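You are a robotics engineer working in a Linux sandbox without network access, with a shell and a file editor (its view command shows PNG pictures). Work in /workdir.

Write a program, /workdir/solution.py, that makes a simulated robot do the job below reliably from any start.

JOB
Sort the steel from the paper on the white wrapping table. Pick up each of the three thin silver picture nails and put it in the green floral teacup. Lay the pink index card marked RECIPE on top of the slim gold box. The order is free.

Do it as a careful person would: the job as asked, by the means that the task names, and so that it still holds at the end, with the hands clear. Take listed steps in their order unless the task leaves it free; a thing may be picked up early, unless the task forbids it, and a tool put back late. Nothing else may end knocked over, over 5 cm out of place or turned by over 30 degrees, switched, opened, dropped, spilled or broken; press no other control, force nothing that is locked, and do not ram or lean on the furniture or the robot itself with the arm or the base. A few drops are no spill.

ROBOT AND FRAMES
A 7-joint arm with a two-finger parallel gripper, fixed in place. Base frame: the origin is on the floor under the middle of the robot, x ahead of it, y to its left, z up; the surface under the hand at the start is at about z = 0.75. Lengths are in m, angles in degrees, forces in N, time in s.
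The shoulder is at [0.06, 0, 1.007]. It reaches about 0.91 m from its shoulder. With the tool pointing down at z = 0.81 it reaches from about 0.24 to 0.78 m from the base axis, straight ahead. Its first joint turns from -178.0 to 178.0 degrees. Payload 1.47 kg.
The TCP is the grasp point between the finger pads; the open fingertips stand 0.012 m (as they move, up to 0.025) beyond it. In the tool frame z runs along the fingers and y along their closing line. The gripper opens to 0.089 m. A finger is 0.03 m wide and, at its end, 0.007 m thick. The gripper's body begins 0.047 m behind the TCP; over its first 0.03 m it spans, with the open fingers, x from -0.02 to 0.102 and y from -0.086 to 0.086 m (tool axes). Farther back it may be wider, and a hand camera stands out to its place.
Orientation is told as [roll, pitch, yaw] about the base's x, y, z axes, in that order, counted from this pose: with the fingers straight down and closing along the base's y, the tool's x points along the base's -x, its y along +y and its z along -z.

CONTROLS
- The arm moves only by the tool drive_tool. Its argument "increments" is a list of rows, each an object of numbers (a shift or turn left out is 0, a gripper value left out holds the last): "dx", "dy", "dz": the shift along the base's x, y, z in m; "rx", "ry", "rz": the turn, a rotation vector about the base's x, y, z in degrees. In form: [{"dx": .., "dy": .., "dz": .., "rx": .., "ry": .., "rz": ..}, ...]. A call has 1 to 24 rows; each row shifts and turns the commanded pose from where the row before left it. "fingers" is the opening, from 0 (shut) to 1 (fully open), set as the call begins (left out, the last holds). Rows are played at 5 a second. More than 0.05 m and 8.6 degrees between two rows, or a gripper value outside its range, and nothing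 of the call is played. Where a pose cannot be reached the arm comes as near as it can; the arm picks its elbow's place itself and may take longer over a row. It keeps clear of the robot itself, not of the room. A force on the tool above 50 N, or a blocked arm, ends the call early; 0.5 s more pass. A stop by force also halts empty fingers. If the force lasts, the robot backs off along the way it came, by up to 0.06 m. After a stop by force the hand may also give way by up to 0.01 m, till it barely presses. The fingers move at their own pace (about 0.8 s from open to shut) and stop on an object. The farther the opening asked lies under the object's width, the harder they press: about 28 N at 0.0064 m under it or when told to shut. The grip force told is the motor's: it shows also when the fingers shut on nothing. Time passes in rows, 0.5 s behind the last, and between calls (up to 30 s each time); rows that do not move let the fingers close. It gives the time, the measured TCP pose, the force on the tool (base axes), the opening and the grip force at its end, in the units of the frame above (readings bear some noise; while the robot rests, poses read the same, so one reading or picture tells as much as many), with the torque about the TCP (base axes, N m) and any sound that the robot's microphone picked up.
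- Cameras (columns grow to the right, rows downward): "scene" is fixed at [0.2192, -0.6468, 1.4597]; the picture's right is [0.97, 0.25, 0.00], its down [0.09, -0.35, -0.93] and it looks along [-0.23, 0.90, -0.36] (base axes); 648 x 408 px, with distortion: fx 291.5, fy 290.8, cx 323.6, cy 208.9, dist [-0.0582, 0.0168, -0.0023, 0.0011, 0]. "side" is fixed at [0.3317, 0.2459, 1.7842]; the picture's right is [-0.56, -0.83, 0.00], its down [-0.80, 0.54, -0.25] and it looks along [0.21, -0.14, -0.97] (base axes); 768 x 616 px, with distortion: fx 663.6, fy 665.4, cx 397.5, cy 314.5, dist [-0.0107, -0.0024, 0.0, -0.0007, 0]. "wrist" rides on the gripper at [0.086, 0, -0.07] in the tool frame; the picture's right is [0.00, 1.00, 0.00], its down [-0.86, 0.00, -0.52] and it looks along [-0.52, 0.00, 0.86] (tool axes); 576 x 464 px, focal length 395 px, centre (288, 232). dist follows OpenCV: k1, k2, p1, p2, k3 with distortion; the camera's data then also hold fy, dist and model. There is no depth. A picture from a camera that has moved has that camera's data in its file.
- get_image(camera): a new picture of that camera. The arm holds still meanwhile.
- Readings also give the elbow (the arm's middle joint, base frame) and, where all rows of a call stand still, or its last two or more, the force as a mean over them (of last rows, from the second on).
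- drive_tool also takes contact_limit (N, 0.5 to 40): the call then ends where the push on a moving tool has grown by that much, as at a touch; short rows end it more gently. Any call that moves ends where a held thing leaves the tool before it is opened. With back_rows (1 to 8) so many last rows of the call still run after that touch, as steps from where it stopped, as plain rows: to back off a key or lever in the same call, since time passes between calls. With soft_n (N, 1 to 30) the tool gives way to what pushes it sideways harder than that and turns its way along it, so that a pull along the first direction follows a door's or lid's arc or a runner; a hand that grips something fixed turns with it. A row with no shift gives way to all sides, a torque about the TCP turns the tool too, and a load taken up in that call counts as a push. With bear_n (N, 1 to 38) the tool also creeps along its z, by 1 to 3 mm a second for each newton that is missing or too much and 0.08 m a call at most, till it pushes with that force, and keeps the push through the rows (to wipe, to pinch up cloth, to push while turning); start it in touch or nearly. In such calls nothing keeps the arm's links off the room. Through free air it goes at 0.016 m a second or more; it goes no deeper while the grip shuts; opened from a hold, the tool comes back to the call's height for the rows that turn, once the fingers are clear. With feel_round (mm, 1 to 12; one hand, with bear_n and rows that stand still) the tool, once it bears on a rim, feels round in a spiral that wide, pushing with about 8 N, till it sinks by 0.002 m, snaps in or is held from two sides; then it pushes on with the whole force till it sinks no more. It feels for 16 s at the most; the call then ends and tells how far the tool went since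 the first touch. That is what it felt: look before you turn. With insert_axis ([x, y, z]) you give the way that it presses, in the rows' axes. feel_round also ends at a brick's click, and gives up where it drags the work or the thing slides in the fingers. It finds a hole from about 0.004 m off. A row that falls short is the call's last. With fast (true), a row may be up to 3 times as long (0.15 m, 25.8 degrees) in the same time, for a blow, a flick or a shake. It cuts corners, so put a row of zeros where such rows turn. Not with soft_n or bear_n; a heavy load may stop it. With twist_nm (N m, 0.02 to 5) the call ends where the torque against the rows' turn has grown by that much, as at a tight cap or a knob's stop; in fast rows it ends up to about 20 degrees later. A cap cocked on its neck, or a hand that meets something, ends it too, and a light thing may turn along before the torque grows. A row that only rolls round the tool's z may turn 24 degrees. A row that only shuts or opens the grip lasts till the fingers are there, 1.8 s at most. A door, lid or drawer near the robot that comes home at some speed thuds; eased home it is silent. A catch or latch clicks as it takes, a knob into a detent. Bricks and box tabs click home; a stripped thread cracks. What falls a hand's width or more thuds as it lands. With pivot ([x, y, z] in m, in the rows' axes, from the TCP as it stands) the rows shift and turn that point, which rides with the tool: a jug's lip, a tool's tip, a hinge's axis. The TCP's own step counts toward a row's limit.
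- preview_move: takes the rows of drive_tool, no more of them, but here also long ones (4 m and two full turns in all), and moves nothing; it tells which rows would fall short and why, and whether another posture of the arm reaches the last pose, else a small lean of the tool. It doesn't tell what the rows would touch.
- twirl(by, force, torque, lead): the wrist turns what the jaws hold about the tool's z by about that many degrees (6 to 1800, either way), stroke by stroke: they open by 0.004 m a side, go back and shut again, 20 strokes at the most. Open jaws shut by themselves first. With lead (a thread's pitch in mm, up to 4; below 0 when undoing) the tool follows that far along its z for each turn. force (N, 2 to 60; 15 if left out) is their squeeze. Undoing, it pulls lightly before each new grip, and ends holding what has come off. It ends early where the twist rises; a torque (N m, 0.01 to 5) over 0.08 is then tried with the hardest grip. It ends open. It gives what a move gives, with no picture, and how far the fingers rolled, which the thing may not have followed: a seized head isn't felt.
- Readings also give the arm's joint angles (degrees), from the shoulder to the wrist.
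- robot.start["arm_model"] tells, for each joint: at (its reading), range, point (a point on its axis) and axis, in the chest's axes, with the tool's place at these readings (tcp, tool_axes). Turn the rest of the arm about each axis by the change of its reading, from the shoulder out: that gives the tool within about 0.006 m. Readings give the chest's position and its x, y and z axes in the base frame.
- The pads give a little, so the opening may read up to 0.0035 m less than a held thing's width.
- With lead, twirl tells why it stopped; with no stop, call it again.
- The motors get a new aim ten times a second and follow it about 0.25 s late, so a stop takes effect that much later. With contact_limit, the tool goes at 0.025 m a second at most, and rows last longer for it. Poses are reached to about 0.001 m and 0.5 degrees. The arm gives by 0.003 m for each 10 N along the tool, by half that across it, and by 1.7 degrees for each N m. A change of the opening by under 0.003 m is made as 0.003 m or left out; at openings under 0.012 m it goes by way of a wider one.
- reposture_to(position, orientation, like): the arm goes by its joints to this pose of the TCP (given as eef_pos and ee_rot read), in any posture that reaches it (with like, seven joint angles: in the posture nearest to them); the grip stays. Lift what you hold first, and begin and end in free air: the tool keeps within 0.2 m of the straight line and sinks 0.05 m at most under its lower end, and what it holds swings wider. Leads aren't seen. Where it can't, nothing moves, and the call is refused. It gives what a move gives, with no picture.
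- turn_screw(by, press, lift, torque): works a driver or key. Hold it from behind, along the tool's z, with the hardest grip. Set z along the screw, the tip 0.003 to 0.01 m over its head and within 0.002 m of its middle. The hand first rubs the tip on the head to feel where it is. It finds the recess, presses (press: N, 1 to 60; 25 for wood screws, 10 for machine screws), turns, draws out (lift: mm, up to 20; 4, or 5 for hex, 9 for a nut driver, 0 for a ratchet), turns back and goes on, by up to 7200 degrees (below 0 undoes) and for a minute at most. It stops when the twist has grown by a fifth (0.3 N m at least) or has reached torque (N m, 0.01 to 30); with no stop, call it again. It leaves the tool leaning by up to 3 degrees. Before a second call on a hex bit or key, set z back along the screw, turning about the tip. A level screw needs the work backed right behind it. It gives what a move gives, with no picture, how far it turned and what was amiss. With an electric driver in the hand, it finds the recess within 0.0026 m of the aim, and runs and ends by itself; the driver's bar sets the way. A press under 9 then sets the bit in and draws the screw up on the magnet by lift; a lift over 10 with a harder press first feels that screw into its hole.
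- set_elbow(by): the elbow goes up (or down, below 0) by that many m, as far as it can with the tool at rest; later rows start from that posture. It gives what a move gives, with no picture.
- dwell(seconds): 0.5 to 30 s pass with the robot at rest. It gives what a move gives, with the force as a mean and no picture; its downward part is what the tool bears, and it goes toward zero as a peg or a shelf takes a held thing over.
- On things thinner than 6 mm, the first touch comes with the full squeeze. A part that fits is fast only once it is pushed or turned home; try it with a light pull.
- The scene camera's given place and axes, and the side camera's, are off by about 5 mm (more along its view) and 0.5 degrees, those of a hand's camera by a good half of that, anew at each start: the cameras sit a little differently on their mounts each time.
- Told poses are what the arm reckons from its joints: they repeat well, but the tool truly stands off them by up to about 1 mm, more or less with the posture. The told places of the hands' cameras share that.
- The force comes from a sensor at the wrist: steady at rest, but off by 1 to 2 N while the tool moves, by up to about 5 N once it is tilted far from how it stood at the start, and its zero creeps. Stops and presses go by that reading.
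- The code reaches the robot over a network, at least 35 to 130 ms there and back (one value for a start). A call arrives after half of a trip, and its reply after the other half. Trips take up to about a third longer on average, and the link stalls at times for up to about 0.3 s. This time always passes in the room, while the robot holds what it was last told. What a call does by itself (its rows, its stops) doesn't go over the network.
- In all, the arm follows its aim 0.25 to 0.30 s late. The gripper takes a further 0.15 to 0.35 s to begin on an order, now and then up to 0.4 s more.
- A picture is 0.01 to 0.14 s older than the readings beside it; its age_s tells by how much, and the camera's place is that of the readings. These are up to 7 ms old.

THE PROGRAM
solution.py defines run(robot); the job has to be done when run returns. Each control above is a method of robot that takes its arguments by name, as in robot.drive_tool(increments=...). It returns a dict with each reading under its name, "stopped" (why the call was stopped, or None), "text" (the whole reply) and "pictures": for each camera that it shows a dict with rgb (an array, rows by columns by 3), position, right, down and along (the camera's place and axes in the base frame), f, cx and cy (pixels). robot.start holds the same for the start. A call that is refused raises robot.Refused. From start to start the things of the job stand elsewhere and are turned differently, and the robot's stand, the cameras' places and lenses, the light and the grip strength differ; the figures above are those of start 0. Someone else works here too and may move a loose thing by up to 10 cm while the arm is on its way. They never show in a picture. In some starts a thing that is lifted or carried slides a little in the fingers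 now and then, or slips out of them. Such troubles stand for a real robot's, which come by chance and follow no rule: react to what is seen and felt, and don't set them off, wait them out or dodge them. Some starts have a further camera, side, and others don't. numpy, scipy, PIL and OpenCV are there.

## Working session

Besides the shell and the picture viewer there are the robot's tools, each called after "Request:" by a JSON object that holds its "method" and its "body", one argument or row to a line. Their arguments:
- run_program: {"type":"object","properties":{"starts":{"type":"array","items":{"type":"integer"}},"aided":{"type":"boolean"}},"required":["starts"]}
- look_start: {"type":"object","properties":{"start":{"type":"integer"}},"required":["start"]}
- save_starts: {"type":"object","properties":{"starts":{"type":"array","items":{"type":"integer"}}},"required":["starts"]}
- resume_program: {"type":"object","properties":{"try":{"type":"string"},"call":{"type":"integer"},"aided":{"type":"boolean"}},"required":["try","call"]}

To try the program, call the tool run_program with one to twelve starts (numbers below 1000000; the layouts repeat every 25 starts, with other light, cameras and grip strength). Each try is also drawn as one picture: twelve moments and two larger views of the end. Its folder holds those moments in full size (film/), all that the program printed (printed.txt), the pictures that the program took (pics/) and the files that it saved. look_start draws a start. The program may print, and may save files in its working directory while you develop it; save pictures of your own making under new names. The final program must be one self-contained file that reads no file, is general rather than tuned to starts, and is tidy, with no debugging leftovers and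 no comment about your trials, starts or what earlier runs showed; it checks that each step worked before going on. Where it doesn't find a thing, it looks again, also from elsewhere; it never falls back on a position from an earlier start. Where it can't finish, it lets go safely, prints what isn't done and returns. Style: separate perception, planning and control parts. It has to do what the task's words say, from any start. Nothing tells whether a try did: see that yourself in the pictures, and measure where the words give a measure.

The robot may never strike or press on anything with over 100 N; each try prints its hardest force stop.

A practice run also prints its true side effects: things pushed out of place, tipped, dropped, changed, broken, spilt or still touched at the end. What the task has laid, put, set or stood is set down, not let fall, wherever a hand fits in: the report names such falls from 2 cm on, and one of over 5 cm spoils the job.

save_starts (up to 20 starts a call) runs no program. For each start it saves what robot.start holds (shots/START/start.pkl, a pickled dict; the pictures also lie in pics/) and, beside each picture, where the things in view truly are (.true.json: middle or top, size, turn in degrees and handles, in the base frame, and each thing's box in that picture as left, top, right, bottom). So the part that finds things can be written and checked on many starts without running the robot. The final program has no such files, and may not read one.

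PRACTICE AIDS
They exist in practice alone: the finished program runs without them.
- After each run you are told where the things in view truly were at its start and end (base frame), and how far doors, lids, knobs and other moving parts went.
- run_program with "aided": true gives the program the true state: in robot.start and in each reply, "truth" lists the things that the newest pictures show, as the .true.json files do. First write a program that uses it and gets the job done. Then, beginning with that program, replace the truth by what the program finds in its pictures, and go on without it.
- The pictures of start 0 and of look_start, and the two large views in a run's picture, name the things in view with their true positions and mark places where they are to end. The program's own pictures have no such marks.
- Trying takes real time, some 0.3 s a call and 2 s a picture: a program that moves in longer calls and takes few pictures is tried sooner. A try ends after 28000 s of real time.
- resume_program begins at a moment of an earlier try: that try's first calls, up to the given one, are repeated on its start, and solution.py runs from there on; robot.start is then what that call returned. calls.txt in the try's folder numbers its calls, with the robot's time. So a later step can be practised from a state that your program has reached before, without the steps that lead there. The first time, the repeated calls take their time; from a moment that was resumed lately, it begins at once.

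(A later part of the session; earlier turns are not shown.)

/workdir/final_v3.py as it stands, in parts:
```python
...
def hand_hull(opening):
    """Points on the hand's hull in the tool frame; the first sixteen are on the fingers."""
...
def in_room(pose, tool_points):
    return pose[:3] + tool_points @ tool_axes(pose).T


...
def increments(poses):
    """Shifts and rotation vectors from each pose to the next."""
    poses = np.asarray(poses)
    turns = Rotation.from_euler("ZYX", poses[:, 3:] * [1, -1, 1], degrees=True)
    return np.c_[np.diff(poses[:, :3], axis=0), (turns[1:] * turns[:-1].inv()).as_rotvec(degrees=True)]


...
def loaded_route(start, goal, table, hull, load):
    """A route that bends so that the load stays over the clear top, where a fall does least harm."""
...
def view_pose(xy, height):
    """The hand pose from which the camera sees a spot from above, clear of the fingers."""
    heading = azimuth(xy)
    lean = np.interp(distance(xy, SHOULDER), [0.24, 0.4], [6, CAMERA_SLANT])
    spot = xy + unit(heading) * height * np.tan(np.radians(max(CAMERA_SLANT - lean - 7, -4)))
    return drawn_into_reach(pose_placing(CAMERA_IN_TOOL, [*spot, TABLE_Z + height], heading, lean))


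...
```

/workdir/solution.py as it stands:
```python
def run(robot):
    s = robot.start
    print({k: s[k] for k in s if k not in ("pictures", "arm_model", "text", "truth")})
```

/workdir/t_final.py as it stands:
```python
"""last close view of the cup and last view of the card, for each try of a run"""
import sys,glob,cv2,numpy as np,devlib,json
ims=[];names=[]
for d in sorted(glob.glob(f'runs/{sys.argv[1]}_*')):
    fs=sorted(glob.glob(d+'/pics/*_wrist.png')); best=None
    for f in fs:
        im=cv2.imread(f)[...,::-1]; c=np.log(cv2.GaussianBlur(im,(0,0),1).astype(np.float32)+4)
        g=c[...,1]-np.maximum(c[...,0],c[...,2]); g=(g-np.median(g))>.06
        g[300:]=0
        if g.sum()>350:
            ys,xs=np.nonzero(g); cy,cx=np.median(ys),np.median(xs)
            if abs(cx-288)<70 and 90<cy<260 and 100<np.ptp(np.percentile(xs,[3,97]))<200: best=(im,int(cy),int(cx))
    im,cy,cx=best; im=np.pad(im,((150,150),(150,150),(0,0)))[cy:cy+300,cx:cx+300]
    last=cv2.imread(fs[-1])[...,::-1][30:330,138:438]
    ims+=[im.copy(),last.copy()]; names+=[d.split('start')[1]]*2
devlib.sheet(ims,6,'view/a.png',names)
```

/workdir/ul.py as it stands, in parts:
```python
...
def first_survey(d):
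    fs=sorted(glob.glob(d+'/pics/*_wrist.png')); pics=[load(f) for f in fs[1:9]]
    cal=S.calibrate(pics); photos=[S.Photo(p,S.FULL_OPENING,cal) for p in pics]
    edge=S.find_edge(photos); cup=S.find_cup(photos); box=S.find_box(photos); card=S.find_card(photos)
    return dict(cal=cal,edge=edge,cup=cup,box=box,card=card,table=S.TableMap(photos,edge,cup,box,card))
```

Request:
{"method": "resume_program", "body": {
  "try": "024_start5007",
  "call": 47
}}

```text
start 5007: the program ran to its end; ended at 69 s after 0 calls; force stops 0; side effects: none; picture: runs/025_start5007/film.png
truly, at the start (base frame, m): picture nail middle [0.514, 0.322, 0.752], turned -107.0 degrees; floral teacup middle [0.601, 0.099, 0.778], turned -157.0 degrees; picture nail middle [0.583, 0.01, 0.752], turned -49.0 degrees; picture nail middle [0.44, 0.107, 0.752], turned 141.0 degrees; index card middle [0.572, 0.217, 0.751], turned -4.0 degrees; slim gold box middle [0.795, -0.007, 0.758], turned -54.0 degrees; wooden gift tag middle [0.6, 0.36, 0.752], turned -84.0 degrees; leather key fob middle [0.59, 0.43, 0.752], turned -95.0 degrees; wooden gift tag middle [0.6, 0.3, 0.752], turned -90.0 degrees; badge blank middle [0.55, 0.52, 0.753], turned 180.0 degrees; badge blank middle [0.625, 0.51, 0.753], turned -150.0 degrees; leather key fob middle [0.7, 0.43, 0.752], turned -95.0 degrees; wooden gift tag middle [0.71, 0.33, 0.752], turned -78.0 degrees
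truly, at the end (base frame, m): picture nail middle [0.614, 0.106, 0.765], turned -160.0 degrees; floral teacup middle [0.601, 0.099, 0.778], turned -157.0 degrees; picture nail middle [0.614, 0.102, 0.759], turned 12.0 degrees; picture nail middle [0.44, 0.107, 0.752], turned 141.0 degrees; index card middle [0.572, 0.217, 0.751], turned -4.0 degrees; slim gold box middle [0.795, -0.007, 0.758], turned -54.0 degrees; wooden gift tag middle [0.6, 0.3, 0.752], turned -90.0 degrees; sleeve of brass eyelets middle [0.79, 0.245, 0.756], turned 180.0 degrees; sleeve of brass eyelets middle [0.79, 0.275, 0.756], turned 180.0 degrees; wooden gift tag middle [0.71, 0.33, 0.752], turned -78.0 degrees; ballpoint pen middle [0.75, -0.135, 0.833], turned -52.0 degrees; wooden gift tag middle [0.6, 0.36, 0.752], turned -84.0 degrees; invoice middle [0.76, -0.175, 0.75], its own corners [[0.815, -0.067, 0.75], [0.677, -0.086, 0.75], [0.705, -0.284, 0.75], [0.843, -0.265, 0.75]], 100% lying open; leather key fob middle [0.59, 0.43, 0.752], turned -95.0 degrees; leather key fob middle [0.7, 0.43, 0.752], turned -95.0 degrees; eyelet press ram middle [0.88, 0.37, 0.922], slid to -0.0 (shut 0.0, open 0.042)
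truly, parts that move: eyelet press ram slides from 0 (shut) to 42 (open) mm: -0 at the start, -0 to -0 on the way, -0 at the end; eyelet press lever turns from 0 (shut) to 62 (open) degrees: -0 at the start, -0 to -0 on the way, -0 at the end
{'stopped': 'stopped in row 6: the held thing left the tool; the commanded pose is now the measured one', 'time': 68.7, 'eef_pos': [0.6116, 0.103, 0.8543], 'ee_rot': [0.1, -0.1, -169.6], 'force': [0.5, -0.1, 0.4], 'torque': [0.02, 0.06, 0.0], 'gripper_width': 0.0, 'grasp_force': 21.1, 'joint angles': [14.1, 24.4, -4.0, 103.9, 2.0, 51.9, -1.1], 'elbow': [0.224, 0.0381, 1.2519], "joints allow a turn about the tool's z of": [210.0, -210.0], 'chest position': [0.0, 0.0, 1.007], 'chest axes': [[1.0, 0.0, 0.0], [0.0, 1.0, 0.0], [0.0, 0.0, 1.0]], 'stopped in row 6': 'the held thing left the tool; the commanded pose is now the measured one'}
```

Request:
{"method": "resume_program", "body": {
  "try": "024_start5011",
  "call": 47
}}

```text
start 5011: the program ran to its end; ended at 72 s after 0 calls; force stops 0; side effects: none; picture: runs/026_start5011/film.png
truly, at the start (base frame, m): picture nail middle [0.694, 0.279, 0.752], turned -134.0 degrees; floral teacup middle [0.291, 0.111, 0.778], turned 50.0 degrees; picture nail middle [0.487, 0.426, 0.752], turned 129.0 degrees; picture nail middle [0.378, 0.153, 0.752], turned -92.0 degrees; index card middle [0.261, 0.449, 0.751], turned 52.0 degrees; slim gold box middle [0.745, 0.093, 0.758], turned -54.0 degrees; wooden gift tag middle [0.55, 0.4, 0.752], turned -90.0 degrees; wooden gift tag middle [0.55, 0.46, 0.752], turned -84.0 degrees; leather key fob middle [0.54, 0.53, 0.752], turned -95.0 degrees
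truly, at the end (base frame, m): picture nail middle [0.279, 0.105, 0.764], turned 159.0 degrees; floral teacup middle [0.291, 0.111, 0.778], turned 50.0 degrees; picture nail middle [0.278, 0.099, 0.76], turned -83.0 degrees; picture nail middle [0.378, 0.153, 0.752], turned -92.0 degrees; index card middle [0.261, 0.449, 0.751], turned 52.0 degrees; slim gold box middle [0.745, 0.093, 0.758], turned -54.0 degrees; wooden gift tag middle [0.55, 0.4, 0.752], turned -90.0 degrees; ballpoint pen middle [0.701, -0.034, 0.833], turned -52.0 degrees
truly, parts that move: eyelet press ram slides from 0 (shut) to 42 (open) mm: -0 at the start, -0 to -0 on the way, -0 at the end; eyelet press lever turns from 0 (shut) to 62 (open) degrees: -0 at the start, -0 to -0 on the way, -0 at the end
{'stopped': 'stopped in row 4: the held thing left the tool; the commanded pose is now the measured one', 'time': 71.9, 'eef_pos': [0.2848, 0.1012, 0.854], 'ee_rot': [0.1, 0.0, -155.6], 'force': [-0.1, -0.1, -0.2], 'torque': [0.01, -0.02, 0.01], 'gripper_width': 0.0, 'grasp_force': 21.7, 'joint angles': [12.1, -38.3, 14.3, 169.1, 11.6, 48.9, -8.7], 'elbow': [-0.081, -0.017, 1.269], "joints allow a turn about the tool's z of": [140.0, -220.0], 'chest position': [-0.0, 0.0, 1.007], 'chest axes': [[1.0, 0.0, 0.0], [0.0, 1.0, 0.0], [0.0, 0.0, 1.0]], 'heard': 'thud', 'stopped in row 4': 'the held thing left the tool; the commanded pose is now the measured one'}
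```

```bash
cd /workdir && cp final_v3.py solution.py && cat > t_slip.py <<'E'
import numpy as np, sol as S, ul
np.set_printoptions(precision=3, suppress=True, linewidth=150)
for d,pos,yaw in (('runs/024_start5007',[0.6116,0.103,0.8543],-169.6),('runs/024_start5011',[0.2848,0.1012,0.854],-155.6)):
    k=ul.first_survey(d); T=k['table']
    start=S.view_pose(k['cup'].xy,0.27); goal=np.r_[pos,yaw+180,0,0]
    load=np.array([0,0,0.023])+np.outer([-.5,0,.5],[1,0,0])*0.05
    path=S.loaded_route(start,goal,T,S.hand_hull(0.0),load)
    print(d,'cup',k['cup'].xy,'start',start)
    for p in path:
        q=S.in_room(p,load); print('  ',p,'nail lowest over rim %.3f'%(q[:,2].min()-S.RIM_Z))
    print(np.array(S.increments([start,*path])))
E
python3 t_slip.py
```

```text
runs/024_start5007 cup [0.613 0.102] start [ 0.557  0.092  0.916 10.474 31.     0.   ]
   [ 0.568  0.094  0.903 10.459 24.8    0.   ] nail lowest over rim 0.066
   [ 0.579  0.096  0.891 10.444 18.6    0.   ] nail lowest over rim 0.055
   [ 0.59   0.099  0.879 10.43  12.4    0.   ] nail lowest over rim 0.045
   [ 0.601  0.101  0.867 10.415  6.2    0.   ] nail lowest over rim 0.035
   [ 0.612  0.103  0.855 10.4    0.     0.   ] nail lowest over rim 0.026
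   [ 0.612  0.103  0.854 10.4    0.     0.   ] nail lowest over rim 0.025
[[ 0.011  0.002 -0.012 -1.126  6.097 -0.015]
 [ 0.011  0.002 -0.012 -1.125  6.097 -0.015]
 [ 0.011  0.002 -0.012 -1.123  6.097 -0.015]
 [ 0.011  0.002 -0.012 -1.122  6.098 -0.015]
 [ 0.011  0.002 -0.012 -1.12   6.098 -0.015]
 [ 0.     0.    -0.     0.     0.     0.   ]]
runs/024_start5011 cup [0.285 0.102] start [ 0.29   0.104  0.94  24.318  7.126  0.   ]
   [ 0.288  0.103  0.911 24.345  4.751  0.   ] nail lowest over rim 0.080
   [ 0.287  0.102  0.883 24.373  2.375  0.   ] nail lowest over rim 0.053
   [ 0.285  0.101  0.855 24.4    0.     0.   ] nail lowest over rim 0.026
   [ 0.285  0.101  0.854 24.4    0.     0.   ] nail lowest over rim 0.025
[[-0.002 -0.001 -0.029 -0.979  2.164  0.027]
 [-0.002 -0.001 -0.029 -0.98   2.164  0.027]
 [-0.002 -0.001 -0.028 -0.981  2.163  0.027]
 [ 0.     0.    -0.001  0.     0.     0.   ]]
```

```bash
cd /workdir && cmp solution.py final_v3.py && python3 t_final.py 024 && echo done
```

```text
done
```

View /workdir/view/a.png

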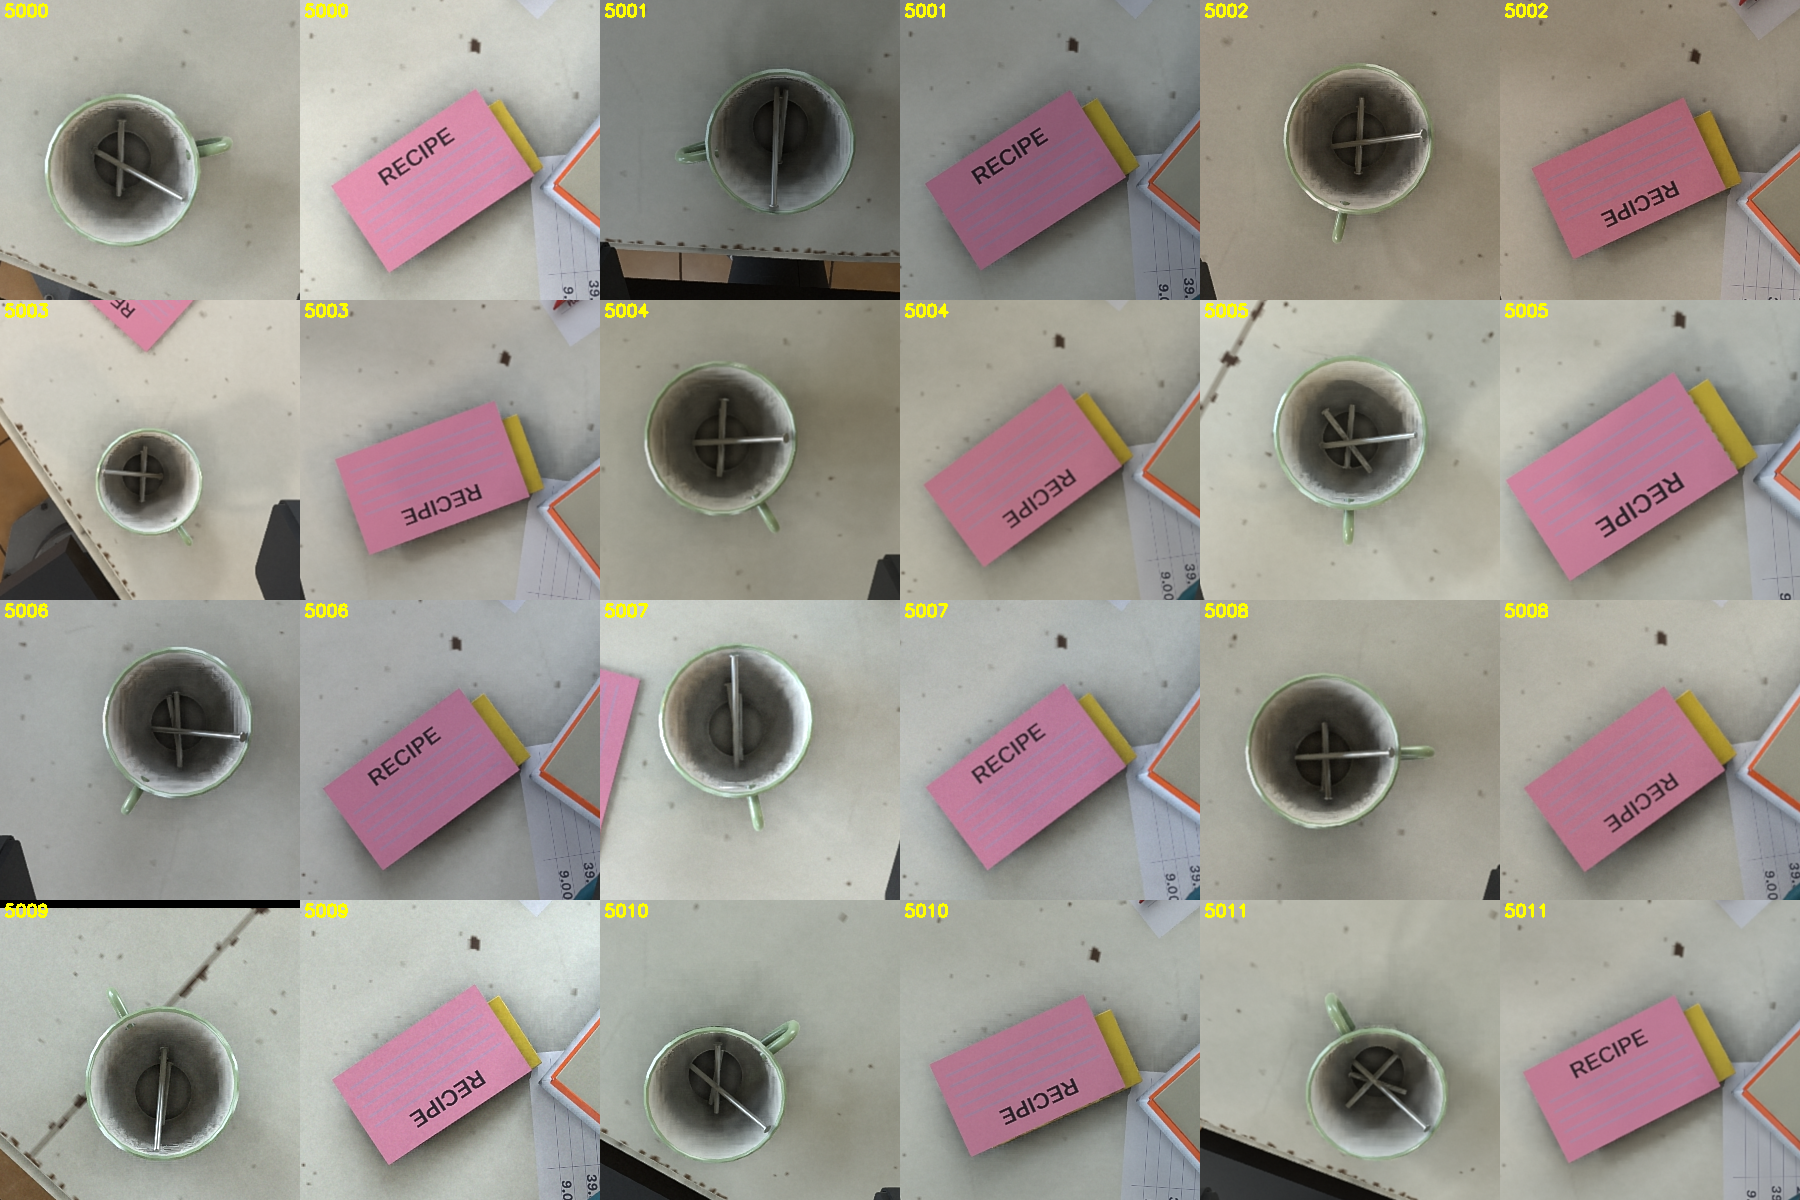

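Request:
{"method": "run_program", "body": {
  "starts": [5012,5013,5014,5015,5016,5017,5018,5019,5020,5021,5022,5023]
}}

```text
start 5012: the program ran to its end; ended at 334 s after 220 calls; force stops 0; side effects: none; picture: runs/027_start5012/film.png
truly, at the start (base frame, m): picture nail middle [0.716, 0.097, 0.752], turned 112.0 degrees; floral teacup middle [0.325, 0.014, 0.778], turned -117.0 degrees; picture nail middle [0.642, 0.272, 0.752], turned -62.0 degrees; picture nail middle [0.614, 0.099, 0.752], turned 124.0 degrees; index card middle [0.371, 0.31, 0.751], turned 48.0 degrees; slim gold box middle [0.745, -0.007, 0.758], turned -54.0 degrees
truly, at the end (base frame, m): picture nail middle [0.333, 0.025, 0.764], turned -154.0 degrees; floral teacup middle [0.325, 0.014, 0.778], turned -117.0 degrees; picture nail middle [0.331, 0.025, 0.759], turned -1.0 degrees; picture nail middle [0.325, 0.017, 0.781], turned 66.0 degrees; index card middle [0.743, 0.006, 0.767], turned -54.0 degrees; slim gold box middle [0.745, -0.007, 0.758], turned -54.0 degrees; ballpoint pen middle [0.7, -0.134, 0.833], turned -52.0 degrees; invoice middle [0.71, -0.175, 0.75], its own corners [[0.765, -0.067, 0.75], [0.627, -0.086, 0.75], [0.655, -0.284, 0.75], [0.793, -0.265, 0.75]], 100% lying open; pack of paper napkins middle [0.712, -0.301, 0.889], turned -115.0 degrees; sleeve of brass eyelets middle [0.74, 0.245, 0.756], turned 180.0 degrees; ballpoint pen middle [0.96, -0.07, 0.756], turned -20.0 degrees; sleeve of brass eyelets middle [0.74, 0.275, 0.756], turned 180.0 degrees; large gift box lid middle [0.745, -0.365, 0.812], turned -126.0 degrees; small gift box lid middle [0.72, -0.388, 0.872], turned -112.0 degrees; medium gift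 box lid middle [0.712, -0.385, 0.849], turned -114.0 degrees; wooden gift tag middle [0.55, 0.3, 0.752], turned -90.0 degrees
truly, parts that move: eyelet press ram slides from 0 (shut) to 42 (open) mm: -0 at the start, -0 to -0 on the way, -0 at the end; eyelet press lever turns from 0 (shut) to 62 (open) degrees: -0 at the start, -0 to -0 on the way, -0 at the end
Setback: it slipped out of the fingers
Setback: a nail is not to be found again
Not done: 1 of the nails are not known to be in the cup.

start 5013: the program ran to its end; ended at 224 s after 135 calls; force stops 0; side effects: none; picture: runs/027_start5013/film.png
truly, at the start (base frame, m): picture nail middle [0.479, 0.166, 0.752], turned 148.0 degrees; floral teacup middle [0.357, 0.092, 0.778], turned 46.0 degrees; picture nail middle [0.72, 0.274, 0.752], turned 78.0 degrees; picture nail middle [0.614, 0.195, 0.752], turned -133.0 degrees; index card middle [0.296, 0.335, 0.751], turned -99.0 degrees; slim gold box middle [0.795, 0.043, 0.758], turned -54.0 degrees; pack of paper napkins middle [0.762, -0.251, 0.889], turned -115.0 degrees; glue blister card middle [0.695, -0.402, 0.886], turned -116.0 degrees
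truly, at the end (base frame, m): picture nail middle [0.35, 0.083, 0.765], turned -172.0 degrees; floral teacup middle [0.357, 0.092, 0.778], turned 46.0 degrees; picture nail middle [0.349, 0.083, 0.76], turned -98.0 degrees; picture nail middle [0.351, 0.074, 0.781], turned 77.0 degrees; index card middle [0.791, 0.061, 0.767], turned 128.0 degrees; slim gold box middle [0.795, 0.043, 0.758], turned -54.0 degrees; ballpoint pen middle [0.751, -0.084, 0.833], turned -52.0 degrees; invoice middle [0.76, -0.125, 0.75], its own corners [[0.815, -0.016, 0.75], [0.677, -0.036, 0.75], [0.705, -0.234, 0.75], [0.843, -0.214, 0.75]], 100% lying open; pack of paper napkins middle [0.762, -0.251, 0.889], turned -115.0 degrees; sleeve of brass eyelets middle [0.79, 0.295, 0.756], turned 180.0 degrees; ballpoint pen middle [1.01, -0.02, 0.756], turned -20.0 degrees; sleeve of brass eyelets middle [0.79, 0.325, 0.756], turned 180.0 degrees; large gift box lid middle [0.795, -0.315, 0.812], turned -126.0 degrees; small gift box lid middle [0.77, -0.338, 0.872], turned -112.0 degrees; medium gift box lid middle [0.762, -0.335, 0.849], turned -114.0 degrees; small gift box middle [0.77, -0.338, 0.866], turned -112.0 degrees
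truly, parts that move: eyelet press ram slides from 0 (shut) to 42 (open) mm: -0 at the start, -0 to -0 on the way, -0 at the end; eyelet press lever turns from 0 (shut) to 62 (open) degrees: -0 at the start, -0 to -0 on the way, -0 at the end
Done: the nails are in the cup and the card lies on the gold box.

start 5014: the program ran to its end; ended at 196 s after 127 calls; force stops 0; side effects: none; picture: runs/027_start5014/film.png
truly, at the start (base frame, m): picture nail middle [0.402, 0.272, 0.752], turned 127.0 degrees; floral teacup middle [0.281, 0.055, 0.778], turned -142.0 degrees; picture nail middle [0.676, 0.189, 0.752], turned -13.0 degrees; picture nail middle [0.744, 0.139, 0.752], turned -166.0 degrees; index card middle [0.316, 0.38, 0.751], turned -173.0 degrees; slim gold box middle [0.745, -0.007, 0.758], turned -54.0 degrees; wooden gift tag middle [0.55, 0.3, 0.752], turned -90.0 degrees; wooden gift tag middle [0.55, 0.36, 0.752], turned -84.0 degrees
truly, at the end (base frame, m): picture nail middle [0.286, 0.062, 0.765], turned 19.0 degrees; floral teacup middle [0.281, 0.055, 0.778], turned -142.0 degrees; picture nail middle [0.289, 0.061, 0.759], turned 4.0 degrees; picture nail middle [0.285, 0.061, 0.786], turned -165.0 degrees; index card middle [0.741, 0.009, 0.767], turned 125.0 degrees; slim gold box middle [0.745, -0.007, 0.758], turned -54.0 degrees; ballpoint pen middle [0.7, -0.134, 0.833], turned -52.0 degrees; invoice middle [0.71, -0.175, 0.75], its own corners [[0.765, -0.067, 0.75], [0.627, -0.086, 0.75], [0.655, -0.284, 0.75], [0.793, -0.265, 0.75]], 100% lying open; pack of paper napkins middle [0.712, -0.301, 0.889], turned -115.0 degrees; sleeve of brass eyelets middle [0.74, 0.245, 0.756], turned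 180.0 degrees; ballpoint pen middle [0.96, -0.07, 0.756], turned -20.0 degrees; sleeve of brass eyelets middle [0.74, 0.275, 0.756], turned 180.0 degrees; large gift box lid middle [0.745, -0.365, 0.812], turned -126.0 degrees; small gift box lid middle [0.72, -0.388, 0.872], turned -112.0 degrees; medium gift box lid middle [0.712, -0.385, 0.849], turned -114.0 degrees; small gift box middle [0.72, -0.388, 0.866], turned -112.0 degrees
truly, parts that move: eyelet press ram slides from 0 (shut) to 42 (open) mm: -0 at the start, -0 to -0 on the way, -0 at the end; eyelet press lever turns from 0 (shut) to 62 (open) degrees: -0 at the start, -0 to -0 on the way, -0 at the end
Done: the nails are in the cup and the card lies on the gold box.

start 5015: the program ran to its end; ended at 260 s after 167 calls; force stops 0; side effects: none; picture: runs/027_start5015/film.png
truly, at the start (base frame, m): picture nail middle [0.483, 0.376, 0.752], turned 48.0 degrees; floral teacup middle [0.525, 0.259, 0.778], turned -119.0 degrees; picture nail middle [0.29, 0.407, 0.752], turned 12.0 degrees; picture nail middle [0.63, 0.131, 0.752], turned -45.0 degrees; index card middle [0.361, 0.269, 0.751], turned -68.0 degrees; slim gold box middle [0.795, 0.143, 0.758], turned -54.0 degrees
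truly, at the end (base frame, m): picture nail middle [0.534, 0.271, 0.765], turned 26.0 degrees; floral teacup middle [0.525, 0.259, 0.778], turned -119.0 degrees; picture nail middle [0.532, 0.27, 0.759], turned 25.0 degrees; picture nail middle [0.537, 0.27, 0.785], turned -152.0 degrees; index card middle [0.796, 0.158, 0.767], turned -53.0 degrees; slim gold box middle [0.795, 0.143, 0.758], turned -54.0 degrees; ballpoint pen middle [0.751, 0.015, 0.833], turned -52.0 degrees; invoice middle [0.76, -0.025, 0.75], its own corners [[0.815, 0.083, 0.75], [0.677, 0.064, 0.75], [0.705, -0.134, 0.75], [0.843, -0.115, 0.75]], 100% lying open; pack of paper napkins middle [0.762, -0.151, 0.889], turned -115.0 degrees; sleeve of brass eyelets middle [0.79, 0.395, 0.756], turned 180.0 degrees; ballpoint pen middle [1.01, 0.08, 0.756], turned -20.0 degrees; sleeve of brass eyelets middle [0.79, 0.425, 0.756], turned 180.0 degrees; large gift box lid middle [0.795, -0.215, 0.812], turned -126.0 degrees; small gift box lid middle [0.77, -0.238, 0.872], turned -112.0 degrees; medium gift box lid middle [0.762, -0.235, 0.849], turned -114.0 degrees; small gift box middle [0.77, -0.238, 0.866], turned -112.0 degrees
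truly, parts that move: eyelet press ram slides from 0 (shut) to 42 (open) mm: -0 at the start, -0 to -0 on the way, -0 at the end
Done: the nails are in the cup and the card lies on the gold box.

start 5016: the program ran to its end; ended at 191 s after 129 calls; force stops 0; side effects: none; picture: runs/027_start5016/film.png
truly, at the start (base frame, m): picture nail middle [0.471, 0.224, 0.752], turned 117.0 degrees; floral teacup middle [0.361, 0.271, 0.778], turned 45.0 degrees; picture nail middle [0.744, 0.231, 0.752], turned -13.0 degrees; picture nail middle [0.628, 0.229, 0.752], turned -132.0 degrees; index card middle [0.342, 0.387, 0.751], turned -169.0 degrees; slim gold box middle [0.795, 0.093, 0.758], turned -54.0 degrees; wooden gift tag middle [0.6, 0.4, 0.752], turned -90.0 degrees; wooden gift tag middle [0.6, 0.46, 0.752], turned -84.0 degrees; wooden gift tag middle [0.71, 0.43, 0.752], turned -78.0 degrees
truly, at the end (base frame, m): picture nail middle [0.354, 0.263, 0.765], turned 45.0 degrees; floral teacup middle [0.361, 0.271, 0.778], turned 45.0 degrees; picture nail middle [0.354, 0.262, 0.759], turned -31.0 degrees; picture nail middle [0.359, 0.257, 0.782], turned 130.0 degrees; index card middle [0.793, 0.111, 0.767], turned 126.0 degrees; slim gold box middle [0.795, 0.093, 0.758], turned -54.0 degrees; ballpoint pen middle [0.751, -0.034, 0.833], turned -52.0 degrees; invoice middle [0.76, -0.075, 0.75], its own corners [[0.815, 0.034, 0.75], [0.677, 0.014, 0.75], [0.705, -0.184, 0.75], [0.843, -0.164, 0.75]], 100% lying open; pack of paper napkins middle [0.762, -0.201, 0.889], turned -115.0 degrees; sleeve of brass eyelets middle [0.79, 0.345, 0.756], turned 180.0 degrees; ballpoint pen middle [1.01, 0.03,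 0.756], turned -20.0 degrees; sleeve of brass eyelets middle [0.79, 0.375, 0.756], turned 180.0 degrees; large gift box lid middle [0.795, -0.265, 0.812], turned -126.0 degrees; small gift box lid middle [0.77, -0.288, 0.872], turned -112.0 degrees; medium gift box lid middle [0.762, -0.285, 0.849], turned -114.0 degrees; small gift box middle [0.77, -0.288, 0.866], turned -112.0 degrees
truly, parts that move: eyelet press ram slides from 0 (shut) to 42 (open) mm: -0 at the start, -0 to -0 on the way, -0 at the end; eyelet press lever turns from 0 (shut) to 62 (open) degrees: -0 at the start, -0 to -0 on the way, -0 at the end
Done: the nails are in the cup and the card lies on the gold box.

start 5017: the program ran to its end; ended at 249 s after 167 calls; force stops 0; side effects: none; picture: runs/027_start5017/film.png
truly, at the start (base frame, m): picture nail middle [0.689, 0.294, 0.752], turned -47.0 degrees; floral teacup middle [0.454, 0.131, 0.778], turned -125.0 degrees; picture nail middle [0.282, 0.185, 0.752], turned -27.0 degrees; picture nail middle [0.528, 0.289, 0.752], turned -76.0 degrees; index card middle [0.429, 0.38, 0.751], turned -18.0 degrees; slim gold box middle [0.795, 0.043, 0.758], turned -54.0 degrees; ballpoint pen middle [0.75, -0.085, 0.833], turned -52.0 degrees; pack of paper napkins middle [0.762, -0.251, 0.889], turned -115.0 degrees; invoice middle [0.76, -0.125, 0.75], its own corners [[0.815, -0.017, 0.75], [0.677, -0.036, 0.75], [0.705, -0.234, 0.75], [0.843, -0.215, 0.75]], 100% lying open; glue blister card middle [0.695, -0.402, 0.886], turned -116.0 degrees; small gift box lid middle [0.77, -0.338, 0.872], turned -112.0 degrees; medium gift box lid middle [0.762, -0.335, 0.849], turned -114.0 degrees; small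 gift box middle [0.77, -0.338, 0.866], turned -112.0 degrees; medium gift box middle [0.762, -0.335, 0.841], turned -114.0 degrees
truly, at the end (base frame, m): picture nail middle [0.459, 0.144, 0.765], turned 23.0 degrees; floral teacup middle [0.454, 0.131, 0.778], turned -125.0 degrees; picture nail middle [0.462, 0.141, 0.76], turned -7.0 degrees; picture nail middle [0.462, 0.152, 0.783], turned -97.0 degrees; index card middle [0.794, 0.061, 0.767], turned -52.0 degrees; slim gold box middle [0.795, 0.043, 0.758], turned -54.0 degrees; ballpoint pen middle [0.75, -0.085, 0.833], turned -52.0 degrees; invoice middle [0.76, -0.125, 0.75], its own corners [[0.815, -0.017, 0.75], [0.677, -0.036, 0.75], [0.705, -0.234, 0.75], [0.843, -0.215, 0.75]], 100% lying open; pack of paper napkins middle [0.762, -0.251, 0.889], turned -115.0 degrees; sleeve of brass eyelets middle [0.79, 0.295, 0.756], turned 180.0 degrees; ballpoint pen middle [1.01, -0.02, 0.756], turned -20.0 degrees; sleeve of brass eyelets middle [0.79, 0.325, 0.756], turned 180.0 degrees; large gift box lid middle [0.795, -0.315, 0.812], turned -126.0 degrees; small gift box lid middle [0.77, -0.338, 0.872], turned -112.0 degrees; medium gift box lid middle [0.762, -0.335, 0.849], turned -114.0 degrees; small gift box middle [0.77, -0.338, 0.866], turned -112.0 degrees
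truly, parts that move: eyelet press ram slides from 0 (shut) to 42 (open) mm: -0 at the start, -0 to -0 on the way, -0 at the end; eyelet press lever turns from 0 (shut) to 62 (open) degrees: -0 at the start, -0 to -0 on the way, -0 at the end
Setback: a nail is not to be found again
Setback: a nail is not to be found again
Done: the nails are in the cup and the card lies on the gold box.

start 5018: the program ran to its end; ended at 260 s after 149 calls; force stops 0; side effects: none; picture: runs/027_start5018/film.png
truly, at the start (base frame, m): picture nail middle [0.764, -0.115, 0.752], turned -110.0 degrees; floral teacup middle [0.505, -0.281, 0.778], turned 18.0 degrees; picture nail middle [0.637, -0.202, 0.752], turned 92.0 degrees; picture nail middle [0.661, -0.056, 0.752], turned 113.0 degrees; index card middle [0.288, -0.23, 0.751], turned -72.0 degrees; slim gold box middle [0.745, -0.307, 0.758], turned -54.0 degrees; wooden gift tag middle [0.55, 0.0, 0.752], turned -90.0 degrees; wooden gift tag middle [0.55, 0.06, 0.752], turned -84.0 degrees; leather key fob middle [0.54, 0.13, 0.752], turned -95.0 degrees; badge blank middle [0.5, 0.22, 0.753], turned 180.0 degrees; badge blank middle [0.575, 0.21, 0.753], turned -150.0 degrees; wooden gift tag middle [0.66, 0.03, 0.752], turned -78.0 degrees; leather key fob middle [0.65, 0.13, 0.752], turned -95.0 degrees
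truly, at the end (base frame, m): picture nail middle [0.492, -0.283, 0.765], turned -32.0 degrees; floral teacup middle [0.505, -0.281, 0.778], turned 18.0 degrees; picture nail middle [0.493, -0.283, 0.759], turned 146.0 degrees; picture nail middle [0.503, -0.281, 0.785], turned 151.0 degrees; index card middle [0.741, -0.291, 0.767], turned -54.0 degrees; slim gold box middle [0.745, -0.307, 0.758], turned -54.0 degrees; ballpoint pen middle [0.7, -0.434, 0.833], turned -52.0 degrees; invoice middle [0.71, -0.475, 0.75], its own corners [[0.765, -0.367, 0.75], [0.627, -0.386, 0.75], [0.654, -0.584, 0.75], [0.793, -0.565, 0.75]], 100% lying open; sleeve of brass eyelets middle [0.74, -0.055, 0.756], turned 180.0 degrees; pack of paper napkins middle [0.712, -0.601, 0.889], turned -115.0 degrees; sleeve of brass eyelets middle [0.74, -0.025, 0.756], turned 180.0 degrees; ballpoint pen middle [0.96, -0.37, 0.756], turned -20.0 degrees; wooden gift tag middle [0.66, 0.03, 0.752], turned -78.0 degrees; wooden gift tag middle [0.55, 0.0, 0.752], turned -90.0 degrees; eyelet press ram middle [0.83, 0.07, 0.922], slid to -0.0 (shut 0.0, open 0.042); large gift box lid middle [0.745, -0.665, 0.812], turned -126.0 degrees
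truly, parts that move: eyelet press ram slides from 0 (shut) to 42 (open) mm: -0 at the start, -0 to -0 on the way, -0 at the end; eyelet press lever turns from 0 (shut) to 62 (open) degrees: -0 at the start, -0 to -0 on the way, -0 at the end; badge press lever turns from 0 (shut) to 62 (open) degrees: -0 at the start, -0 to -0 on the way, -0 at the end; badge press ram slides from 0 (shut) to 42 (open) mm: -0 at the start, -0 to -0 on the way, -0 at the end; seal embosser ram slides from 0 (shut) to 32 (open) mm: -0 at the start, -0 to -0 on the way, -0 at the end; seal embosser lever turns from 0 (shut) to 62 (open) degrees: -0 at the start, -0 to -0 on the way, -0 at the end
Done: the nails are in the cup and the card lies on the gold box.

start 5019: the program ran to its end; ended at 232 s after 139 calls; force stops 0; side effects: none; picture: runs/027_start5019/film.png
truly, at the start (base frame, m): picture nail middle [0.545, 0.356, 0.752], turned -69.0 degrees; floral teacup middle [0.393, 0.151, 0.778], turned 154.0 degrees; picture nail middle [0.69, 0.222, 0.752], turned -43.0 degrees; picture nail middle [0.663, 0.31, 0.752], turned -23.0 degrees; index card middle [0.361, 0.264, 0.751], turned -2.0 degrees; slim gold box middle [0.795, 0.093, 0.758], turned -54.0 degrees
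truly, at the end (base frame, m): picture nail middle [0.406, 0.146, 0.764], turned -168.0 degrees; floral teacup middle [0.393, 0.151, 0.778], turned 154.0 degrees; picture nail middle [0.406, 0.146, 0.759], turned 19.0 degrees; picture nail middle [0.408, 0.138, 0.781], turned -64.0 degrees; index card middle [0.795, 0.108, 0.767], turned -54.0 degrees; slim gold box middle [0.795, 0.093, 0.758], turned -54.0 degrees; ballpoint pen middle [0.751, -0.035, 0.833], turned -52.0 degrees; invoice middle [0.76, -0.075, 0.75], its own corners [[0.815, 0.033, 0.75], [0.677, 0.014, 0.75], [0.705, -0.184, 0.75], [0.843, -0.165, 0.75]], 100% lying open; pack of paper napkins middle [0.762, -0.201, 0.889], turned -115.0 degrees; sleeve of brass eyelets middle [0.79, 0.345, 0.756], turned 180.0 degrees; ballpoint pen middle [1.01, 0.03, 0.756], turned -20.0 degrees; sleeve of brass eyelets middle [0.79, 0.375, 0.756], turned 180.0 degrees; large gift box lid middle [0.795, -0.265, 0.812], turned -126.0 degrees; small gift box lid middle [0.77, -0.288, 0.872], turned -112.0 degrees; medium gift box lid middle [0.762, -0.285, 0.849], turned -114.0 degrees; small gift box middle [0.77, -0.288, 0.866], turned -112.0 degrees
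truly, parts that move: eyelet press ram slides from 0 (shut) to 42 (open) mm: -0 at the start, -0 to -0 on the way, -0 at the end; eyelet press lever turns from 0 (shut) to 62 (open) degrees: -0 at the start, -0 to -0 on the way, -0 at the end
Done: the nails are in the cup and the card lies on the gold box.

start 5020: the program ran to its end; ended at 245 s after 170 calls; force stops 0; side effects: none; picture: runs/027_start5020/film.png
truly, at the start (base frame, m): picture nail middle [0.465, 0.454, 0.752], turned -157.0 degrees; floral teacup middle [0.489, 0.357, 0.778], turned -162.0 degrees; picture nail middle [0.382, 0.566, 0.752], turned 78.0 degrees; picture nail middle [0.377, 0.294, 0.752], turned -161.0 degrees; index card middle [0.24, 0.452, 0.751], turned 117.0 degrees; slim gold box middle [0.745, 0.193, 0.758], turned -54.0 degrees; wooden gift tag middle [0.55, 0.5, 0.752], turned -90.0 degrees; wooden gift tag middle [0.55, 0.56, 0.752], turned -84.0 degrees; leather key fob middle [0.54, 0.63, 0.752], turned -95.0 degrees; wooden gift tag middle [0.66, 0.53, 0.752], turned -78.0 degrees
truly, at the end (base frame, m): picture nail middle [0.5, 0.356, 0.765], turned -136.0 degrees; floral teacup middle [0.489, 0.357, 0.778], turned -162.0 degrees; picture nail middle [0.501, 0.362, 0.759], turned 51.0 degrees; picture nail middle [0.505, 0.365, 0.784], turned -142.0 degrees; index card middle [0.745, 0.209, 0.767], turned 126.0 degrees; slim gold box middle [0.745, 0.193, 0.758], turned -54.0 degrees; ballpoint pen middle [0.701, 0.066, 0.833], turned -52.0 degrees; invoice middle [0.71, 0.025, 0.75], its own corners [[0.765, 0.133, 0.75], [0.627, 0.114, 0.75], [0.655, -0.084, 0.75], [0.793, -0.065, 0.75]], 100% lying open; pack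 of paper napkins middle [0.712, -0.101, 0.889], turned -115.0 degrees; ballpoint pen middle [0.96, 0.13, 0.756], turned -20.0 degrees; sleeve of brass eyelets middle [0.74, 0.445, 0.756], turned 180.0 degrees; sleeve of brass eyelets middle [0.74, 0.475, 0.756], turned 180.0 degrees; large gift box lid middle [0.745, -0.165, 0.812], turned -126.0 degrees; small gift box lid middle [0.72, -0.188, 0.872], turned -112.0 degrees; medium gift box lid middle [0.712, -0.185, 0.849], turned -114.0 degrees; small gift box middle [0.72, -0.188, 0.866], turned -112.0 degrees
truly, parts that move: eyelet press ram slides from 0 (shut) to 42 (open) mm: -0 at the start, -0 to -0 on the way, -0 at the end
Setback: a nail is not to be found again
Setback: a nail is not to be found again
Done: the nails are in the cup and the card lies on the gold box.

start 5021: the program ran to its end; ended at 178 s after 120 calls; force stops 0; side effects: none; picture: runs/027_start5021/film.png
truly, at the start (base frame, m): picture nail middle [0.471, 0.289, 0.752], turned 36.0 degrees; floral teacup middle [0.329, 0.134, 0.778], turned -56.0 degrees; picture nail middle [0.215, 0.26, 0.752], turned 92.0 degrees; picture nail middle [0.465, 0.158, 0.752], turned 55.0 degrees; index card middle [0.261, 0.463, 0.751], turned 18.0 degrees; slim gold box middle [0.745, 0.093, 0.758], turned -54.0 degrees; wooden gift tag middle [0.55, 0.4, 0.752], turned -90.0 degrees; wooden gift tag middle [0.55, 0.46, 0.752], turned -84.0 degrees; leather key fob middle [0.54, 0.53, 0.752], turned -95.0 degrees; wooden gift tag middle [0.66, 0.43, 0.752], turned -78.0 degrees; badge blank middle [0.5, 0.62, 0.753], turned -180.0 degrees; leather key fob middle [0.65, 0.53, 0.752], turned -95.0 degrees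; badge blank middle [0.575, 0.61, 0.753], turned -150.0 degrees
truly, at the end (base frame, m): picture nail middle [0.324, 0.146, 0.765], turned 31.0 degrees; floral teacup middle [0.329, 0.134, 0.778], turned -56.0 degrees; picture nail middle [0.323, 0.144, 0.759], turned 18.0 degrees; picture nail middle [0.321, 0.135, 0.781], turned -89.0 degrees; index card middle [0.742, 0.112, 0.767], turned -55.0 degrees; slim gold box middle [0.745, 0.093, 0.758], turned -54.0 degrees; ballpoint pen middle [0.701, -0.034, 0.833], turned -52.0 degrees; invoice middle [0.71, -0.075, 0.75], its own corners [[0.765, 0.034, 0.75], [0.627, 0.014, 0.75], [0.655, -0.184, 0.75], [0.793, -0.164, 0.75]], 100% lying open; pack of paper napkins middle [0.712, -0.201, 0.889], turned -115.0 degrees; sleeve of brass eyelets middle [0.74, 0.345, 0.756], turned 180.0 degrees; ballpoint pen middle [0.96, 0.03, 0.756], turned -20.0 degrees; sleeve of brass eyelets middle [0.74, 0.375, 0.756], turned 180.0 degrees; large gift box lid middle [0.745, -0.265, 0.812], turned -126.0 degrees; small gift box lid middle [0.72, -0.288, 0.872], turned -112.0 degrees; medium gift box lid middle [0.712, -0.285, 0.849], turned -114.0 degrees; small gift box middle [0.72, -0.288, 0.866], turned -112.0 degrees
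truly, parts that move: eyelet press ram slides from 0 (shut) to 42 (open) mm: -0 at the start, -0 to -0 on the way, -0 at the end; eyelet press lever turns from 0 (shut) to 62 (open) degrees: -0 at the start, -0 to -0 on the way, -0 at the end
Done: the nails are in the cup and the card lies on the gold box.

start 5022: the program ran to its end; ended at 206 s after 129 calls; force stops 0; side effects: none; picture: runs/027_start5022/film.png
truly, at the start (base frame, m): picture nail middle [0.688, 0.172, 0.752], turned 118.0 degrees; floral teacup middle [0.37, 0.096, 0.778], turned -109.0 degrees; picture nail middle [0.686, 0.258, 0.752], turned 157.0 degrees; picture nail middle [0.529, 0.167, 0.752], turned -179.0 degrees; index card middle [0.409, 0.242, 0.751], turned 33.0 degrees; slim gold box middle [0.745, 0.043, 0.758], turned -54.0 degrees; ballpoint pen middle [0.7, -0.084, 0.833], turned -52.0 degrees; wooden gift tag middle [0.55, 0.35, 0.752], turned -90.0 degrees
truly, at the end (base frame, m): picture nail middle [0.377, 0.107, 0.765], turned -158.0 degrees; floral teacup middle [0.37, 0.096, 0.778], turned -109.0 degrees; picture nail middle [0.375, 0.107, 0.759], turned -162.0 degrees; picture nail middle [0.375, 0.098, 0.782], turned 110.0 degrees; index card middle [0.741, 0.059, 0.767], turned -55.0 degrees; slim gold box middle [0.745, 0.043, 0.758], turned -54.0 degrees; ballpoint pen middle [0.7, -0.084, 0.833], turned -52.0 degrees; invoice middle [0.71, -0.125, 0.75], its own corners [[0.765, -0.017, 0.75], [0.627, -0.036, 0.75], [0.655, -0.234, 0.75], [0.793, -0.215, 0.75]], 100% lying open; pack of paper napkins middle [0.712, -0.251, 0.889], turned -115.0 degrees; sleeve of brass eyelets middle [0.74, 0.295, 0.756], turned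 180.0 degrees; ballpoint pen middle [0.96, -0.02, 0.756], turned -20.0 degrees; sleeve of brass eyelets middle [0.74, 0.325, 0.756], turned 180.0 degrees; large gift box lid middle [0.745, -0.315, 0.812], turned -126.0 degrees; small gift box lid middle [0.72, -0.338, 0.872], turned -112.0 degrees; medium gift box lid middle [0.712, -0.335, 0.849], turned -114.0 degrees; small gift box middle [0.72, -0.338, 0.866], turned -112.0 degrees
truly, parts that move: eyelet press ram slides from 0 (shut) to 42 (open) mm: -0 at the start, -0 to -0 on the way, -0 at the end; eyelet press lever turns from 0 (shut) to 62 (open) degrees: -0 at the start, -0 to -0 on the way, -0 at the end
Done: the nails are in the cup and the card lies on the gold box.

start 5023: the program ran to its end; ended at 196 s after 127 calls; force stops 0; side effects: none; picture: runs/027_start5023/film.png
truly, at the start (base frame, m): picture nail middle [0.606, 0.096, 0.752], turned -35.0 degrees; floral teacup middle [0.46, 0.201, 0.778], turned -105.0 degrees; picture nail middle [0.523, 0.3, 0.752], turned -108.0 degrees; picture nail middle [0.578, 0.185, 0.752], turned -65.0 degrees; index card middle [0.391, 0.428, 0.751], turned 11.0 degrees; slim gold box middle [0.745, 0.043, 0.758], turned -54.0 degrees; wooden gift tag middle [0.55, 0.35, 0.752], turned -90.0 degrees
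truly, at the end (base frame, m): picture nail middle [0.466, 0.214, 0.765], turned 29.0 degrees; floral teacup middle [0.46, 0.201, 0.778], turned -105.0 degrees; picture nail middle [0.464, 0.213, 0.759], turned -144.0 degrees; picture nail middle [0.468, 0.205, 0.782], turned -39.0 degrees; index card middle [0.741, 0.061, 0.767], turned -54.0 degrees; slim gold box middle [0.745, 0.043, 0.758], turned -54.0 degrees; ballpoint pen middle [0.7, -0.084, 0.833], turned -52.0 degrees; invoice middle [0.71, -0.125, 0.75], its own corners [[0.765, -0.017, 0.75], [0.627, -0.036, 0.75], [0.655, -0.234, 0.75], [0.793, -0.215, 0.75]], 100% lying open; pack of paper napkins middle [0.712, -0.251, 0.889], turned -115.0 degrees; sleeve of brass eyelets middle [0.74, 0.295, 0.756], turned 180.0 degrees; ballpoint pen middle [0.96, -0.02, 0.756], turned -20.0 degrees; sleeve of brass eyelets middle [0.74, 0.325, 0.756], turned 180.0 degrees; large gift box lid middle [0.745, -0.315, 0.812], turned -126.0 degrees; small gift box lid middle [0.72, -0.338, 0.872], turned -112.0 degrees; medium gift box lid middle [0.712, -0.335, 0.849], turned -114.0 degrees; small gift box middle [0.72, -0.338, 0.866], turned -112.0 degrees
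truly, parts that move: eyelet press ram slides from 0 (shut) to 42 (open) mm: -0 at the start, -0 to -0 on the way, -0 at the end
Done: the nails are in the cup and the card lies on the gold box.
```

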